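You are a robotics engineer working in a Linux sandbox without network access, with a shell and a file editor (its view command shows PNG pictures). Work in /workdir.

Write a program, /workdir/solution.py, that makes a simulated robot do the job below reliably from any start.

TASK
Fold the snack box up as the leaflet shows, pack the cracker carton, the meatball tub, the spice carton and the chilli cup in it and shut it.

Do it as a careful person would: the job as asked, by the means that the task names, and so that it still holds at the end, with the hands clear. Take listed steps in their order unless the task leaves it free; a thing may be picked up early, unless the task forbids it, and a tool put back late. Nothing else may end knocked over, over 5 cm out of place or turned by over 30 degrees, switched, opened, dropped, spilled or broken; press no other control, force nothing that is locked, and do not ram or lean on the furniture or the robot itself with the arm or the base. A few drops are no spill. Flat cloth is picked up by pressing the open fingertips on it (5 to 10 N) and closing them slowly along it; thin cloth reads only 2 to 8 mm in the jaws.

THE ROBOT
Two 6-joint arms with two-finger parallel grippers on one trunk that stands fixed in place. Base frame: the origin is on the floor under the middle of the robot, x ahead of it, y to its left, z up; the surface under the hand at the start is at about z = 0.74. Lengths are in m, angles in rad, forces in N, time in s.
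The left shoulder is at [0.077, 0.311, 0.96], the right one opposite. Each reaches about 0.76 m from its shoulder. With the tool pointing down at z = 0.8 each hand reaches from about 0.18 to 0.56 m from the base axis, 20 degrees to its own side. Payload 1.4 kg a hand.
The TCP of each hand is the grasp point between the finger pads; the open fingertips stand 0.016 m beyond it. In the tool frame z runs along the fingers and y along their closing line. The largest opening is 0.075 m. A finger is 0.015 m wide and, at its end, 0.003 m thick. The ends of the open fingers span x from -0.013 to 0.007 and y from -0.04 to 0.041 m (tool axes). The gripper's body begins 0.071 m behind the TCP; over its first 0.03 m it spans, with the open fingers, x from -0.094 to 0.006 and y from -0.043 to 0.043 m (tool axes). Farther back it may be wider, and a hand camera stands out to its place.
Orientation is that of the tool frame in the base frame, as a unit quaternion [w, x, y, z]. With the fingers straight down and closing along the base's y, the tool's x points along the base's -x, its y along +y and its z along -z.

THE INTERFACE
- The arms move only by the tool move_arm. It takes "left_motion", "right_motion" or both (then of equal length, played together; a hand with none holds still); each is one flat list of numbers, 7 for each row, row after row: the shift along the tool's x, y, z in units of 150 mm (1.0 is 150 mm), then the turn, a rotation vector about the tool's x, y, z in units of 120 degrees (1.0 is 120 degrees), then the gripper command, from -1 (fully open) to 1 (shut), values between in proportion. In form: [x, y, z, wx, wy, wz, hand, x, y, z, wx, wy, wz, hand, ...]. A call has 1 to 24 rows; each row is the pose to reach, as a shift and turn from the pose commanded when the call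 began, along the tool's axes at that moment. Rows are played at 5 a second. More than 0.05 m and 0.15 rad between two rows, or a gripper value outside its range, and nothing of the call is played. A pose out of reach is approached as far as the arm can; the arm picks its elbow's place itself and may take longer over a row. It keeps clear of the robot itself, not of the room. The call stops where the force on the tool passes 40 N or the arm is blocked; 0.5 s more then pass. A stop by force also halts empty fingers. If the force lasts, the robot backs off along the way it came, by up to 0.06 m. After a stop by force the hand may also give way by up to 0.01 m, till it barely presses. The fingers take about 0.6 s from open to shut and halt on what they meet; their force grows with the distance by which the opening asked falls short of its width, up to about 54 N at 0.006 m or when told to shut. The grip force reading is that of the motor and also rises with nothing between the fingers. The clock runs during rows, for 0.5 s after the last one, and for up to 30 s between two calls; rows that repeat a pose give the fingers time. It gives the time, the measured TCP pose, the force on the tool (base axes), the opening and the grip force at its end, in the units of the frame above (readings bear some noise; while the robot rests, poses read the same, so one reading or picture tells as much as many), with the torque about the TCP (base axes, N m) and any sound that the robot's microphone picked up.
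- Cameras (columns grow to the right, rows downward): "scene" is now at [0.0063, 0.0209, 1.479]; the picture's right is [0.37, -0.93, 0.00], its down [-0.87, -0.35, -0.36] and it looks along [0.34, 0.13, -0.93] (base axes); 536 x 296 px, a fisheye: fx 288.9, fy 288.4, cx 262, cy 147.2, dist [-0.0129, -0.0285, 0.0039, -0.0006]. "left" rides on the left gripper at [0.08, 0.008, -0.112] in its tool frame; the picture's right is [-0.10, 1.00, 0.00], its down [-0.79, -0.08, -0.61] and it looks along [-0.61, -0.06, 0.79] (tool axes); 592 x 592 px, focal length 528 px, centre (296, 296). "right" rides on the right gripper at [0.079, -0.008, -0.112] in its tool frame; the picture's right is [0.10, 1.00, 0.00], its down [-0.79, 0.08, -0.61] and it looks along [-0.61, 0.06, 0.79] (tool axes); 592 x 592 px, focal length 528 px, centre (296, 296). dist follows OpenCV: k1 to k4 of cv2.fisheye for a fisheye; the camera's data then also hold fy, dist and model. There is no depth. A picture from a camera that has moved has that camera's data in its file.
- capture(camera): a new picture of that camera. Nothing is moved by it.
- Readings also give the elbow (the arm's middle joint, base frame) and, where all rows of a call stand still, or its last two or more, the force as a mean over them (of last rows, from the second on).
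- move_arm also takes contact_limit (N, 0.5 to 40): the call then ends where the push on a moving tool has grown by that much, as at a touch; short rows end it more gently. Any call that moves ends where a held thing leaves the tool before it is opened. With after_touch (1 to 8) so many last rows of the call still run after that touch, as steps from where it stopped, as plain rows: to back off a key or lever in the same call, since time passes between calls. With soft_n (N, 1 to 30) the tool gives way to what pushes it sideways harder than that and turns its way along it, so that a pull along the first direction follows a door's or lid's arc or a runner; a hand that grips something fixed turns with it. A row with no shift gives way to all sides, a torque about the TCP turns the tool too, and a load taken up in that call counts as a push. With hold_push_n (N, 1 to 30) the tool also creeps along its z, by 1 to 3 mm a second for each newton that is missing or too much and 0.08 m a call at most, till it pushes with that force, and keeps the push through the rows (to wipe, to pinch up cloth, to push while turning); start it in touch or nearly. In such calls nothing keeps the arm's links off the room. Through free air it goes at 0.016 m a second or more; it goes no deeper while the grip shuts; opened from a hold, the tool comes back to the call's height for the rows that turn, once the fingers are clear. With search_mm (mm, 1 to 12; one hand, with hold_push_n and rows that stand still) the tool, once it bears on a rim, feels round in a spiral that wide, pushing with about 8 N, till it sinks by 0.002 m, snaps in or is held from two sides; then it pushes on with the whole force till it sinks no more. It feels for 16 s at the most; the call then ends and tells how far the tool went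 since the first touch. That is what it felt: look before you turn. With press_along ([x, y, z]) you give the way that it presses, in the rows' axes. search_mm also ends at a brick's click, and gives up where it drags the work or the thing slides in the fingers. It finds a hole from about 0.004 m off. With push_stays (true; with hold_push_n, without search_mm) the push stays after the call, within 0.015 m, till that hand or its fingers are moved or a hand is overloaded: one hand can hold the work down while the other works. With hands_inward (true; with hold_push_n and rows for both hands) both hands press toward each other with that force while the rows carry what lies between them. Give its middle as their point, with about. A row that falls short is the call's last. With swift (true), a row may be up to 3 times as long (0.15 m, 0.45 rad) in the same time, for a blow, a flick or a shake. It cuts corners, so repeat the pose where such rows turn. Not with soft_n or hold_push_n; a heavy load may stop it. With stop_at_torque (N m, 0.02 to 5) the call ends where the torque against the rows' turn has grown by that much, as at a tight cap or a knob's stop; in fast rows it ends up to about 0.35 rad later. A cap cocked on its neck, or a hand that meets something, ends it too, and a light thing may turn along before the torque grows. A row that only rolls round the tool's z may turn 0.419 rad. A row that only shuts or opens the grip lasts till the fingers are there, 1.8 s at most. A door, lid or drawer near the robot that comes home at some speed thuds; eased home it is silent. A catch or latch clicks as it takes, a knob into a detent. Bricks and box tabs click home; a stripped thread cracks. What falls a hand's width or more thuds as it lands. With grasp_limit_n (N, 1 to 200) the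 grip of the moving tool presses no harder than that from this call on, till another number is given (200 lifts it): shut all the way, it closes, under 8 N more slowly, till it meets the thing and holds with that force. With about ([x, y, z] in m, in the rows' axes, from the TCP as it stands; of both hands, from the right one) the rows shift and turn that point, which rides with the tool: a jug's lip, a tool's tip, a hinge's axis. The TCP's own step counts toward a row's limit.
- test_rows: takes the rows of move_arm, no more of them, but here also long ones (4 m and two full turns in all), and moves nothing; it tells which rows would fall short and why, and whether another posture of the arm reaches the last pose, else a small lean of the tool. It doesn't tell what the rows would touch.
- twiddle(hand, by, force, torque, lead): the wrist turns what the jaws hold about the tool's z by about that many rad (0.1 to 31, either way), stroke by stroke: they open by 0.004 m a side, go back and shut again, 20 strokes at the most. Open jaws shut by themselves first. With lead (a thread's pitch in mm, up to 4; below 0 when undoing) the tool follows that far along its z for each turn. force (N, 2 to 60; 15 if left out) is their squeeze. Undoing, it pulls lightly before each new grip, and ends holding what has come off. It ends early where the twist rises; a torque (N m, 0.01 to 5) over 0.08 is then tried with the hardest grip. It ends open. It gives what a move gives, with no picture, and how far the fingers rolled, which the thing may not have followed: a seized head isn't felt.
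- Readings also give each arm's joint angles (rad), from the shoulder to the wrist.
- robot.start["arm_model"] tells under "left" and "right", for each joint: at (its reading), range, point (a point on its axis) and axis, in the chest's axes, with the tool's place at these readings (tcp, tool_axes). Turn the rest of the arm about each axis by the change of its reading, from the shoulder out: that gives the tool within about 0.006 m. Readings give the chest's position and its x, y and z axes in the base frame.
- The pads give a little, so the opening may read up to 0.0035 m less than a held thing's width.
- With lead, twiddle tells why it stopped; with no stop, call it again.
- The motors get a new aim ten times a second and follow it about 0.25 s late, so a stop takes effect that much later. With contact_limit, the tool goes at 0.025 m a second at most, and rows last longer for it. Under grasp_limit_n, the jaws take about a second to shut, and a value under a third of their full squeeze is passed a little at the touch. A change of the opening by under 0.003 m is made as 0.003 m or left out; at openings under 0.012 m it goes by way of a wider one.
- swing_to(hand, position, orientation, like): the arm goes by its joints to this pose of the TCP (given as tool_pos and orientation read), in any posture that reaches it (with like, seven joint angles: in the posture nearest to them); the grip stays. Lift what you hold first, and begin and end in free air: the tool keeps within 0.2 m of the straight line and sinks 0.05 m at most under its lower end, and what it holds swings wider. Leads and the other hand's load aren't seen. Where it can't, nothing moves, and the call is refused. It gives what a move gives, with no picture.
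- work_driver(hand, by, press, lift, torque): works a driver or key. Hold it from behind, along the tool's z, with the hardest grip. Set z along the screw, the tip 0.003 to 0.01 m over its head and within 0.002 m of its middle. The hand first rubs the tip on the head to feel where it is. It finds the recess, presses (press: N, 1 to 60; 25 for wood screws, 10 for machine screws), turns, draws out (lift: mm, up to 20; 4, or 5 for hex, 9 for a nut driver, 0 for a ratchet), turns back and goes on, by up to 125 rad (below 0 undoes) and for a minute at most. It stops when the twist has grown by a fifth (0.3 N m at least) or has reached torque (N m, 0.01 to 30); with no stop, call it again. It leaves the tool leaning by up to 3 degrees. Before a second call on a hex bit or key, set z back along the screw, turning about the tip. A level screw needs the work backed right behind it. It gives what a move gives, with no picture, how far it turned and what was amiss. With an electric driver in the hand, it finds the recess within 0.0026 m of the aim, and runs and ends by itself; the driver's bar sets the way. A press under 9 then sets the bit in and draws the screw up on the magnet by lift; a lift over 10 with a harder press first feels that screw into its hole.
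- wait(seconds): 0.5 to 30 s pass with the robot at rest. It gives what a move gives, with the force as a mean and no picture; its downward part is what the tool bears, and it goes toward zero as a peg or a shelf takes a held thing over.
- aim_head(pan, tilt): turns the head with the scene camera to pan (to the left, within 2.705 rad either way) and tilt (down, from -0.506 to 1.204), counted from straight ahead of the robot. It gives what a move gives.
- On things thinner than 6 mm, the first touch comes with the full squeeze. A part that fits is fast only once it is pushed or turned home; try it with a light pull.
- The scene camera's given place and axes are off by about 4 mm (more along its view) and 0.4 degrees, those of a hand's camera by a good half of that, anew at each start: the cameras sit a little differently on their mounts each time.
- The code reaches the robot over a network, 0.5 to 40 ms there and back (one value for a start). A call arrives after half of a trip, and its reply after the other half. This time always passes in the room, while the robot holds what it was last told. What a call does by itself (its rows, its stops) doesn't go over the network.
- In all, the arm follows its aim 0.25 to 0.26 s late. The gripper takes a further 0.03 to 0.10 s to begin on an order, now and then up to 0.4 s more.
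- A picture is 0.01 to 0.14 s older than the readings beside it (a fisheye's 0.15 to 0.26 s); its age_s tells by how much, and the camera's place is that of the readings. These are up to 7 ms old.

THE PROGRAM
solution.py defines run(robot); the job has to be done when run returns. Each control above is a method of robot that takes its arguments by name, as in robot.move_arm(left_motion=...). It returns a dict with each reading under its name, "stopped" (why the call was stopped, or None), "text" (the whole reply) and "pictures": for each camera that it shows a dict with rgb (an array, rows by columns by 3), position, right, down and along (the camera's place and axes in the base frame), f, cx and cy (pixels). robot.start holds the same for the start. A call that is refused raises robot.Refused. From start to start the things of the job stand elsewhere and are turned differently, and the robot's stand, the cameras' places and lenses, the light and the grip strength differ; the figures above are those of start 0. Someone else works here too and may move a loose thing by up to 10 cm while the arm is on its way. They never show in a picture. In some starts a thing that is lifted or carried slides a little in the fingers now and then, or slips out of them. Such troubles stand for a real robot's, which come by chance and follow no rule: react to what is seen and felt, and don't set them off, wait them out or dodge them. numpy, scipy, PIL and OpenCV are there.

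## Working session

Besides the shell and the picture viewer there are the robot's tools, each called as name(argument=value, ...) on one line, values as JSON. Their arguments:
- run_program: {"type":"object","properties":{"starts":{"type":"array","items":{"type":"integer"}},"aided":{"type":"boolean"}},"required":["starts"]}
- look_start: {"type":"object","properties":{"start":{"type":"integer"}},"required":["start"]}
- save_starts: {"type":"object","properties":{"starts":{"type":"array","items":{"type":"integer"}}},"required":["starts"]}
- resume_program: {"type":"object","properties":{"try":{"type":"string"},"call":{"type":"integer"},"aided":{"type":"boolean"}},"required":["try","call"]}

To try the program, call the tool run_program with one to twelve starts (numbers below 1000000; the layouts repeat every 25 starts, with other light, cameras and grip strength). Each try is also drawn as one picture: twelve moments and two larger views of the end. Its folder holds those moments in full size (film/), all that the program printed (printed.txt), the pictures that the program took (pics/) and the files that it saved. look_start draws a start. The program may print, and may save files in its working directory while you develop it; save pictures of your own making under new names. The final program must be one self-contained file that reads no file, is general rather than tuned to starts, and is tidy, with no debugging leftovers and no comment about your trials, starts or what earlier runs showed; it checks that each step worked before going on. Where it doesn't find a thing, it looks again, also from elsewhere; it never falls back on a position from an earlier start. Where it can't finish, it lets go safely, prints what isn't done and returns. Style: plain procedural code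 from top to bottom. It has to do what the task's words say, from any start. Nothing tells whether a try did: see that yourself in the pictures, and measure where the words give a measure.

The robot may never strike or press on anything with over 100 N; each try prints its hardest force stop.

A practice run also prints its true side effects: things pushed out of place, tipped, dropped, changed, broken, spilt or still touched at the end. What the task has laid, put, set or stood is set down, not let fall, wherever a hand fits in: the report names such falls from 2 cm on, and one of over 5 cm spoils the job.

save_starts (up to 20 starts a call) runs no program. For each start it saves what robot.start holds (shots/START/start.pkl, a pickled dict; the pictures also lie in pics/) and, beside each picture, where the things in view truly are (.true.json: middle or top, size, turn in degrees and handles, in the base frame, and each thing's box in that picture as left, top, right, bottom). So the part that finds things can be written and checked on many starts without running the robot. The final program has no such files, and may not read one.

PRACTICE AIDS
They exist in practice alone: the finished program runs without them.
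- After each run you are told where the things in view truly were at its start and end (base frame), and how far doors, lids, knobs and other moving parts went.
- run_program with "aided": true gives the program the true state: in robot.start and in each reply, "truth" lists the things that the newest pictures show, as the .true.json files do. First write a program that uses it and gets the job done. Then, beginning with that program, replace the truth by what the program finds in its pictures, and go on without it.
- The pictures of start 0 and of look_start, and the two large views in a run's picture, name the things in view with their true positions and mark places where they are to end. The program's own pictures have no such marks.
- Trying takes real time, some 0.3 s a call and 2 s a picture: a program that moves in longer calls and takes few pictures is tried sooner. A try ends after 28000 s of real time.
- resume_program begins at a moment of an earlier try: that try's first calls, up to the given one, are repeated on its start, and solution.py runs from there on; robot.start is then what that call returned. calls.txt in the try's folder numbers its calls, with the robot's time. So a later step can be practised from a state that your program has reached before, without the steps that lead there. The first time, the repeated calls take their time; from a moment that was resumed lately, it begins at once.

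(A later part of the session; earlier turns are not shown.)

View /workdir/tmp/a.png

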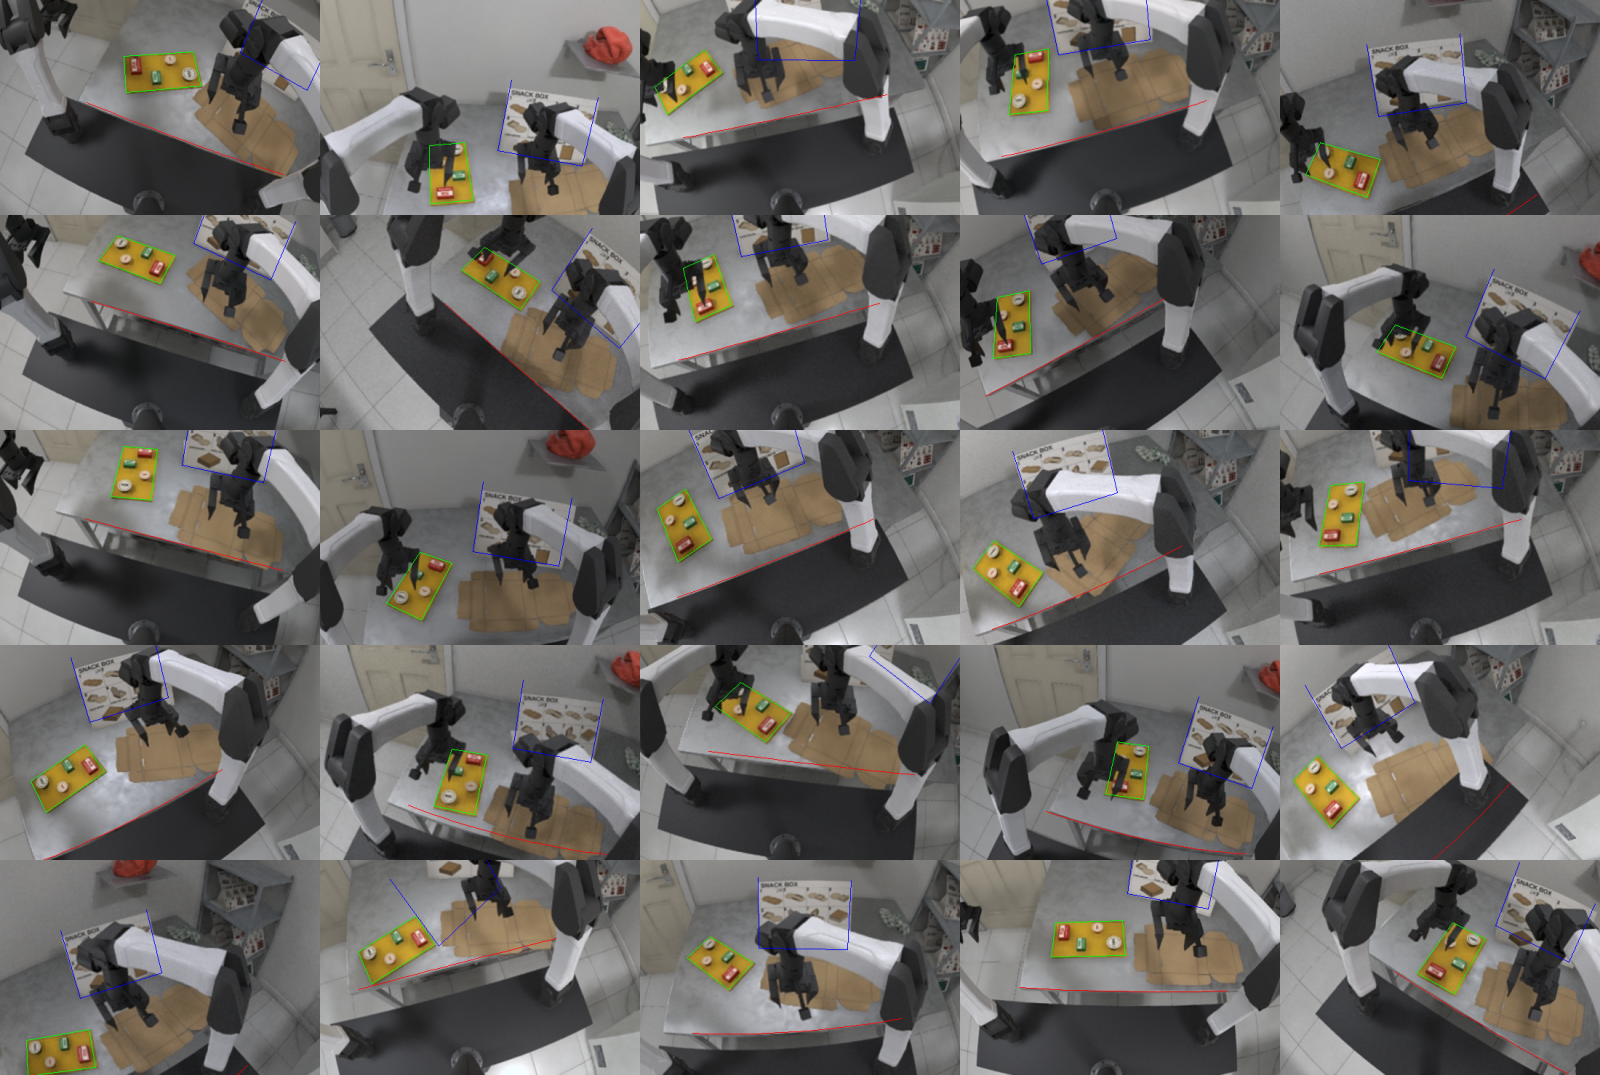

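```bash
cd /workdir && ls && wc -l src/*.py exp/*.py
```

```text
exp
exp2
go.sh
old
pics
runs
shots
solution.py
src
start0
tmp
tools
   332 src/a_arm.py
    96 src/b_box.py
   100 src/c_route.py
   245 src/d_see.py
    96 src/e_look.py
    55 src/f_survey.py
    63 exp/dev.py
    28 exp/e1.py
    27 exp/e10.py
    22 exp/e11.py
    28 exp/e12.py
    15 exp/e2.py
    15 exp/e3.py
    24 exp/e4.py
    25 exp/e5.py
    16 exp/e6.py
    42 exp/e7.py
    26 exp/e8.py
    29 exp/e9.py
    19 exp/f1.py
    38 exp/f2.py
    31 exp/f3.py
    16 exp/g1.py
    16 exp/g2.py
    11 exp/g3.py
    14 exp/g4.py
    15 exp/g5.py
    19 exp/g6.py
    31 exp/g7.py
    14 exp/g8.py
    52 exp/h1.py
    45 exp/h2.py
    36 exp/h3.py
    21 exp/h4.py
    12 exp/h5.py
    27 exp/h6.py
    27 exp/h7.py
    18 exp/h8.py
    26 exp/h9.py
    14 exp/i1.py
    33 exp/i2.py
    23 exp/i3.py
    39 exp/i4.py
    23 exp/i5.py
    12 exp/i6.py
    11 exp/i7.py
    19 exp/i8.py
    12 exp/i9.py
    38 exp/j1.py
    31 exp/j2.py
    18 exp/j3.py
    48 exp/j4.py
    29 exp/j5.py
    28 exp/j6.py
    33 exp/j7.py
    26 exp/j8.py
   148 exp/lib.py
   108 exp/ops.py
  2465 total
```

```bash
cd /workdir && cat src/a_arm.py src/b_box.py
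```

```text
"""Fold the snack box as its leaflet shows, pack the four goods in it and shut it.

Lengths are in mm, angles in degrees (joint angles in rad), forces in N.
The box frame has its origin under the middle of the box's base, y toward the front wall and z up.
"""
import re

import cv2
import numpy as np
from scipy.spatial import KDTree
from scipy.spatial.transform import Rotation

HANDS = ("left", "right")
S = {}  # the robot, its last readings and all that has been measured so far


class Trouble(Exception):
    """A step that could not be done."""


# ------------------------------------------------------------------ frames

X, Y, Z = np.eye(3)


def vec(*values):
    return np.array(values, float)


def unit(v):
    return v / np.maximum(np.linalg.norm(v, axis=-1, keepdims=True), 1e-9)


def spin(rotvec):
    return cv2.Rodrigues(np.array(rotvec, float))[0]


def unspin(matrix):
    return Rotation.from_matrix(matrix).as_rotvec()


def rot(axis, degrees):
    return spin(np.radians(degrees) * np.asarray(axis, float))


def heading(degrees):
    return vec(np.cos(np.radians(degrees)), np.sin(np.radians(degrees)), 0)


def bearing(v):
    return np.degrees(np.arctan2(v[1], v[0]))


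def wrap(degrees, period=360):
    return (degrees + period / 2) % period - period / 2


# ------------------------------------------------------------------ arm model

SIDE = {"left": 1, "right": -1}
JOINT_LOW = vec(-2.583, -1.535, 0.035, -1.535, 0.035, -2.059)
JOINT_HIGH = vec(3.019, 2.059, 3.054, 1.535, 3.106, 2.059)
JOINT_POINTS = vec([60, 0, -40.9], [80, 0, 0], [80, 0, 264], [325, 0, 324], [399, 0, 324], [434.4, 0, 324])
LINK_MASS = vec(0, 1.47, 0.98, 0.47, 0.40, 0.6)
LINK_MIDDLE = vec([60, 0, 0], [80, 0, 130], [200, 0, 320], [380, 0, 375], [400, 0, 324], [480, 0, 315])
STIFFNESS = vec(80, 80, 80, 10, 10, 10)  # N m per rad
USUAL_LAG = np.radians([0.2, 0.65, 0.45, 0.45, 0.45, 0.4])  # by which friction holds a joint back
MOST_SHIFT, MOST_TURN = 108, 0.35  # with its command farther off than this, the arm counts as blocked
DOWN = np.diag([-1.0, 1, -1])
FINGER_END = 16  # beyond the TCP
OPEN = 75


def shoulder(hand):
    return vec(60, 300 * SIDE[hand], 960)


def links(hand, q):
    """Joint points, joint axes, link frames, TCP and tool axes at these joint angles."""
    s = SIDE[hand]
    turn, shift = np.eye(3), vec(0, 300 * s, 960)
    points, axes, frames = [], [], []
    for point, axis, angle in zip(JOINT_POINTS, (-s * Z, Y, Y, Y, s * Z, -s * X), q - vec(0, 0, 1, 0, 1, 0) * np.pi / 2):
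        points.append(turn @ point + shift)
        axes.append(turn @ axis)
        turn = turn @ spin(axis * angle)
        shift = points[-1] - turn @ point
        frames.append((turn, shift))
    return np.array(points), np.array(axes), frames, turn @ vec(565.4, 0, 280) + shift, turn @ rot(Y, 90)


def joints_at(hand, tcp, axes):
    """Joint angles for a tool pose; the elbow comes out straight where the pose is too far away."""
    s = SIDE[hand]
    wrist = tcp - axes @ vec(44, 0, 166.4) - shoulder(hand)
    yaw = np.arctan2(wrist[1], wrist[0])
    local = spin(-yaw * Z) @ axes
    sway = np.arcsin(np.clip(local[1, 2], -1, 1))
    pitch = (np.arctan2(-local[2, 2], local[0, 2]) + np.pi / 2) % (2 * np.pi) - np.pi / 2
    out, up = np.hypot(*wrist[:2]) - 20 - 74 * np.cos(pitch), wrist[2] + 74 * np.sin(pitch)
    far, upper, fore = np.hypot(out, up), 264, np.hypot(245, 60)
    elbow = np.pi - np.arccos(np.clip((upper**2 + fore**2 - far**2) / (2 * upper * fore), -1, 1)) + np.arctan2(60, 245)
    lift = np.arctan2(out, up) - np.arccos(np.clip((upper**2 + far**2 - fore**2) / (2 * upper * far), -1, 1))
    rest = (spin(pitch * Y) @ spin(sway * Z)).T @ local
    roll = np.arctan2(rest[2, 1], rest[1, 1])
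    return vec(-s * yaw, lift, elbow, pitch - lift - elbow + np.pi / 2, np.pi / 2 + s * sway, -s * roll)


def weight_torques(hand, q):
    points, axes, frames, _, _ = links(hand, q)
    middles = np.array([turn @ middle + shift for (turn, shift), middle in zip(frames, LINK_MIDDLE)])
    return vec(*[axes[j] @ np.cross(LINK_MASS[j:] @ (middles[j:] - points[j]), -0.00981 * Z) for j in range(6)])


def true_pose(hand, q, errors=None):
    """Where the tool truly is. errors: joint offsets, joint flex, the base's shift and turn."""
    e = S["errors"][hand] if errors is None else errors
    tcp, axes = links(hand, q + e[0:6] + e[6:12] * weight_torques(hand, q))[3:]
    tilt = spin(e[15:18])
    return shoulder(hand) + tilt @ (tcp - shoulder(hand)) + e[12:15], tilt @ axes


def true_joints(hand, tcp, axes):
    """The joint readings at which the tool truly has this pose."""
    e = S["errors"][hand]
    back = spin(-e[15:18])
    q = joints_at(hand, shoulder(hand) + back @ (tcp - e[12:15] - shoulder(hand)), back @ axes) - e[0:6]
    return q - e[6:12] * weight_torques(hand, q)


# ------------------------------------------------------------------ moving
#
# An aim tells where a fingertip is to be: the middle between the fingertips (finger 0), or the
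# inner edge of the one on the tool's +y or -y side (finger 1 or -1), and with what force it pushes.
# The jaws are told to shut by squeeze beyond the width that they are expected to have.


def aim(tip, axes, width=0, finger=0, force=(0, 0, 0), squeeze=0):
    return {"tip": vec(*tip), "axes": axes, "width": width, "finger": finger, "force": vec(*force), "squeeze": squeeze}


def tip_offset(width, finger):
    return vec(0, finger * width / 2, FINGER_END)


def tcp_of(goal):
    return goal["tip"] - goal["axes"] @ tip_offset(goal["width"], goal["finger"])


def joints_for(hand, goal):
    return true_joints(hand, tcp_of(goal), goal["axes"])


def spare(hand, goal):
    """How far (rad) the arm stays from its limits at this aim."""
    q = joints_for(hand, goal)
    return min((q - JOINT_LOW).min(), (JOINT_HIGH - q).min(), (q[2] - 0.4) / 2)


def read_pose(hand):
    w, *xyz = S["reply"][hand + "_orientation"]
    return 1000 * vec(*S["reply"][hand + "_tool_pos"]), Rotation.from_quat([*xyz, w]).as_matrix()


def read_joints(hand):
    return joints_at(hand, *read_pose(hand))


def read_width(hand):
    return 1000 * S["reply"][hand + "_gripper_width"]


def read_tip(hand, finger=0):
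    tcp, axes = true_pose(hand, read_joints(hand))
    return tcp + axes @ tip_offset(read_width(hand), finger)


def leverage(hand, q, width, finger):
    """Joint torques per newton at the fingertip."""
    points, axes, _, tcp, tool = links(hand, q)
    return np.cross(axes, tcp + tool @ tip_offset(width, finger) - points) / 1000


def read_push(hand, finger=0):
    """The force that the fingertip exerts, from how far the soft joints trail their command."""
    q, trust = read_joints(hand), vec(1, 0.7, 1, 8, 8, 8)
    torques = STIFFNESS * (joints_at(hand, *S["sent"][hand]) - S["sense"][hand] * S["lag"][hand] - q)
    return np.linalg.lstsq(leverage(hand, q, read_width(hand), finger) * trust[:, None], torques * trust, rcond=None)[0]


def call(name, **arguments):
    reply = getattr(S["robot"], name)(**arguments)
    if "left_tool_pos" in reply:
        S["reply"] = reply
    return reply


def adopt(hand, width):
    """Make the pose at which the arm stands its command."""
    S["sent"][hand], S["sense"][hand] = read_pose(hand), np.zeros(6)
    tcp, axes = true_pose(hand, read_joints(hand))
    S["aim"][hand] = aim(tcp + FINGER_END * axes[:, 2], axes, width)
    try:
        call("swing_to", hand=hand, position=S["reply"][hand + "_tool_pos"], orientation=S["reply"][hand + "_orientation"])
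    except S["robot"].Refused:
        pass


def steps(start, goals, step, turn):
    """The aims from start through the goals, at most step and turn apart."""
    way = []
    for goal in goals:
        first = tcp_of(start) + start["axes"] @ tip_offset(start["width"], goal["finger"])
        about = unspin(start["axes"].T @ goal["axes"])
        far = max(np.linalg.norm(goal["tip"] - first), np.linalg.norm(tcp_of(goal) - tcp_of(start)))
        pushed = np.linalg.norm(goal["force"] - start["force"])
        count = int(np.ceil(max(far / step, np.degrees(np.linalg.norm(about)) / turn, pushed / 5, 0.01) - 1e-3))
        for t in np.arange(1, count + 1) / count:
            way.append(aim(first + t * (goal["tip"] - first), start["axes"] @ spin(t * about),
                           start["width"] + t * (goal["width"] - start["width"]), goal["finger"],
                           start["force"] + t * (goal["force"] - start["force"]), goal["squeeze"]))
        start = goal
    return way


def commands(hand, way):
    """Tool poses to command along the way, led on by what friction and the wanted force take from the joints."""
    poses, before = [], read_joints(hand)
    for goal in way:
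        q = joints_for(hand, goal)
        S["sense"][hand] = np.clip(S["sense"][hand] + (q - before) / vec(1, 1, 1, 2, 2, 2) / 0.0006, -1, 1)
        load = leverage(hand, q, goal["width"], goal["finger"]) @ goal["force"] / STIFFNESS
        tcp, axes = links(hand, q + load)[3:]
        first, frame = links(hand, q)[3:]
        load /= max(1, np.linalg.norm(tcp - first) / MOST_SHIFT, np.linalg.norm(unspin(frame.T @ axes)) / MOST_TURN)
        poses.append(links(hand, q + S["sense"][hand] * S["lag"][hand] + load)[3:])
        before = q
    return poses


def play(ways, persist=0, **options):
    """Take one or both hands along ways of equal length. Returns why they were stopped, or None.

    With persist, they go on that many times when something slips between the jaws.
    """
    poses = {hand: [S["sent"][hand]] + commands(hand, way) for hand, way in ways.items()}
    rows, places = [], []
    for i in range(len(next(iter(ways.values())))):
        legs = {hand: (p[i + 1][0] - p[i][0], unspin(p[i][1].T @ p[i + 1][1])) for hand, p in poses.items()}
        count = 1 + int(max(max(np.linalg.norm(shift) / 48, np.linalg.norm(about) / 0.145) for shift, about in legs.values()))
        for t in np.arange(1, count + 1) / count:
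            places.append(i)
            rows.append({hand: (poses[hand][i][0] + t * shift, poses[hand][i][1] @ spin(t * about), ways[hand][i])
                         for hand, (shift, about) in legs.items()})
    for first in range(0, len(rows), 24):
        motions = {hand + "_motion": [] for hand in ways}
        for row in rows[first:first + 24]:
            for hand, (tcp, axes, goal) in row.items():
                origin, frame = S["sent"][hand]
                grip = np.clip(1 - 2 * (goal["width"] - goal["squeeze"]) / OPEN, -1, 1)
                motions[hand + "_motion"] += vec(*((tcp - origin) @ frame / 150), *np.degrees(unspin(frame.T @ axes)) / 120, grip).tolist()
        reply = call("move_arm", **motions, **options)
        stopped = reply["stopped"] or ("out of reach" if "out of reach" in reply["text"] else None)
        if stopped:
            where = re.search(r"stopped in row (\d+)", reply["text"])
            last = first + (int(where[1]) if where else len(rows[first:first + 24])) - 1
            recover({hand: goal for hand, (_, _, goal) in rows[min(last, len(rows) - 1)].items()})
            if persist and "left the tool" in reply["text"]:
                return play({hand: way[places[min(last, len(rows) - 1)]:] for hand, way in ways.items()}, persist - 1, **options)
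            return stopped
        for hand, (tcp, axes, goal) in row.items():
            S["sent"][hand], S["aim"][hand] = (tcp, axes), goal
    return None


def recover(reached):
    """A stop takes the load off both hands; the one that had no part in it bears on again."""
    bearing_on = {hand: [goal] for hand, goal in S["aim"].items() if hand not in reached and goal["force"].any()}
    for hand in HANDS:
        goal = reached.get(hand, S["aim"][hand])
        adopt(hand, goal["width"] - goal["squeeze"])
    if bearing_on:
        play(bearing_on)


def move(hand, goals, step=25, turn=5.5, rest=0, **options):
    way = steps(S["aim"][hand], goals, step, turn)
    return play({hand: way + way[-1:] * rest}, **options)


def across(v, goal):
    """What is left of v beside the direction in which the aim pushes."""
    return v - unit(goal["force"]) * (v @ unit(goal["force"]))


def work(ways, firm=6, close=2):
    """Take the soft arms along their ways against what they meet, step by step.

    Each hand pushes as its aim says and, across that, with up to firm more to keep to its way.
    Returns how far the hands stay from the last aims.
    """
    for left in range(len(next(iter(ways.values()))), 0, -1):
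        goals = {hand: way[-left] for hand, way in ways.items()}
        for _ in range(4):
            extra = {hand: across(read_push(hand, goal["finger"]), goal) for hand, goal in goals.items()}
            play({hand: [dict(goal, force=goal["force"] + unit(extra[hand]) * min(firm, np.linalg.norm(extra[hand])))]
                  for hand, goal in goals.items()})
            miss = max(np.linalg.norm(across(read_tip(hand, goal["finger"]) - goal["tip"], goal)) for hand, goal in goals.items())
            if miss < (close if left == 1 else 6):
                break
        S["aim"].update(goals)
        if miss > 14:
            break
    return miss


def lean(toward, by, roll=0):
    """Tool axes with the gripper's body leant toward a bearing; at roll 0 the +y finger is on that side."""
    return rot(Z, toward) @ rot(Y, by) @ rot(Z, roll - 90) @ DOWN


def begin(robot):
    S.update(robot=robot, reply=robot.start, sent={}, aim={}, mount={}, lens={}, things={})
    S["errors"] = {camera: np.zeros(24) for camera in (*HANDS, "scene")}
    for hand in HANDS:
        (place, axes), (tcp, tool) = picture_pose(robot.start["pictures"][hand]), read_pose(hand)
        S["mount"][hand] = (place - tcp) @ tool, tool.T @ axes
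        S["lens"][hand] = {key: robot.start["pictures"][hand][key] for key in ("f", "cx", "cy")}
    S["lag"] = {hand: USUAL_LAG.copy() for hand in HANDS}
    S["sense"] = {hand: np.zeros(6) for hand in HANDS}
    for hand in HANDS:
        adopt(hand, OPEN)


# ------------------------------------------------------------------ the box

BASE_X, BASE_Y = 91.5, 81.5
EAR_Y, WALL_Y, TOP_Y = 78.2, 130.6, 137.5
WING_X, FLAP_Y = 87.0, 284.0
TABLE = 740


def mirrored(half):
    return half + [(-x, y) for x, y in half[::-1]]


def panel_table():
    """name: parent, a point of its crease, the way it extends when flat, its outline in the flat blank."""
    table = {
        "base": (None, (0, 0), (0, 1), mirrored([(BASE_X, BASE_Y), (BASE_X, -BASE_Y)])),
        "front wall": ("base", (0, BASE_Y), (0, 1), mirrored([(92.9, WALL_Y), (92.9, BASE_Y)])),
        "wall top": ("front wall", (0, WALL_Y), (0, 1), mirrored([(88.5, TOP_Y), (88.9, WALL_Y)])),
        "inner wall": ("wall top", (0, TOP_Y), (0, 1), mirrored(
            [(34, 183.5), (35, 186.5), (67.5, 186.5), (68.5, 183.5), (85.7, 183.5), (88.5, TOP_Y)])),
        "back wall": ("base", (0, -BASE_Y), (0, -1), mirrored([(BASE_X, -BASE_Y), (BASE_X, -WALL_Y)])),
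        "lid": ("back wall", (0, -WALL_Y), (0, -1), mirrored([(WING_X, -WALL_Y), (WING_X, -FLAP_Y)])),
        "flap": ("lid", (0, -FLAP_Y), (0, -1), mirrored([(82.1, -FLAP_Y), (70.4, -324.7)])),
    }
    for end, s in ENDS.items():
        for name, parent, crease, out, outline in (
                (" side", "base", (BASE_X, 0), (1, 0),
                 [(BASE_X, EAR_Y), (140.4, EAR_Y), (140.4, -EAR_Y), (BASE_X, -EAR_Y)]),
                (" front ear", end + " side", (0, EAR_Y), (0, 1),
                 [(94.7, EAR_Y), (94.7, 137.3), (128.4, 137.3), (138.5, 117.1), (138.4, EAR_Y)]),
                (" back ear", end + " side", (0, -EAR_Y), (0, -1),
                 [(138.4, -EAR_Y), (138.5, -115), (128.4, -135.1), (94.6, -135.1), (94.6, -EAR_Y)]),
                (" wing", "lid", (WING_X, 0), (1, 0),
                 [(WING_X, -137.1), (99.3, -141), (110.3, -152), (119.3, -165.6), (127.8, -182.5), (127.8, -261.5),
                  (WING_X, -277.5)])):
            table[end + name] = (parent, (s * crease[0], crease[1]), (s * out[0], out[1]),
                                 [(s * x, y) for x, y in outline[::s]])
    return table


ENDS = {"far": 1, "near": -1}
PANELS = panel_table()
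CREASES = list(PANELS)[1:]


def panel_frames(angles):
    """For each panel, the turn and shift that take the flat blank's points to their place in the box frame."""
    frames = {"base": (np.eye(3), np.zeros(3))}
    for name in CREASES:
        parent, crease, out, _ = PANELS[name]
        turn, shift = frames[parent]
        fold, pivot = rot(np.cross([*out, 0], Z), angles[name]), vec(*crease, 1)
        frames[name] = turn @ fold, shift + turn @ (pivot - fold @ pivot)
    return frames


def on_panel(name, point, changes=None):
    """Box-frame place of a point of the flat blank, as the box stands or with some angles changed."""
    turn, shift = panel_frames({**S["angles"], **(changes or {})})[name]
    return turn @ np.array(point, float) + shift


def from_box(points):
    x, y, yaw = S["box"]
    return vec(x, y, TABLE) + np.array(points, float) @ rot(Z, yaw).T


def to_box(points):
    x, y, yaw = S["box"]
    return (points - vec(x, y, TABLE)) @ rot(Z, yaw)


def at(tip, axes, width=0, finger=0, force=(0, 0, 0), squeeze=0):
    """An aim given in the box frame."""
    turn = rot(Z, S["box"][2])
    return aim(from_box(tip), turn @ axes, width, finger, turn @ vec(*force), squeeze)


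def tilted(x, y, closing):
    """Tool axes leant toward +x and +y by these angles, the +y finger lying toward the bearing closing."""
    z = -unit(vec(np.tan(np.radians(x)), np.tan(np.radians(y)), 1))
    across = unit(np.cross(heading(closing), z))
    return np.c_[across, np.cross(z, across), z]


def pinching(name, point, axes, changes=None, width=2, squeeze=4, force=(0, 0, 0)):
    """The aim that has the jaws round a panel; point and axes are given on the flat blank."""
    turn, shift = panel_frames({**S["angles"], **(changes or {})})[name]
    return at(turn @ vec(*point, 1) + shift, turn @ axes, width, 0, force, squeeze)


def facing(along, closing):
    """Tool axes from the direction of the fingers and that of the +y finger."""
    return np.c_[np.cross(closing, along), closing, along]
```

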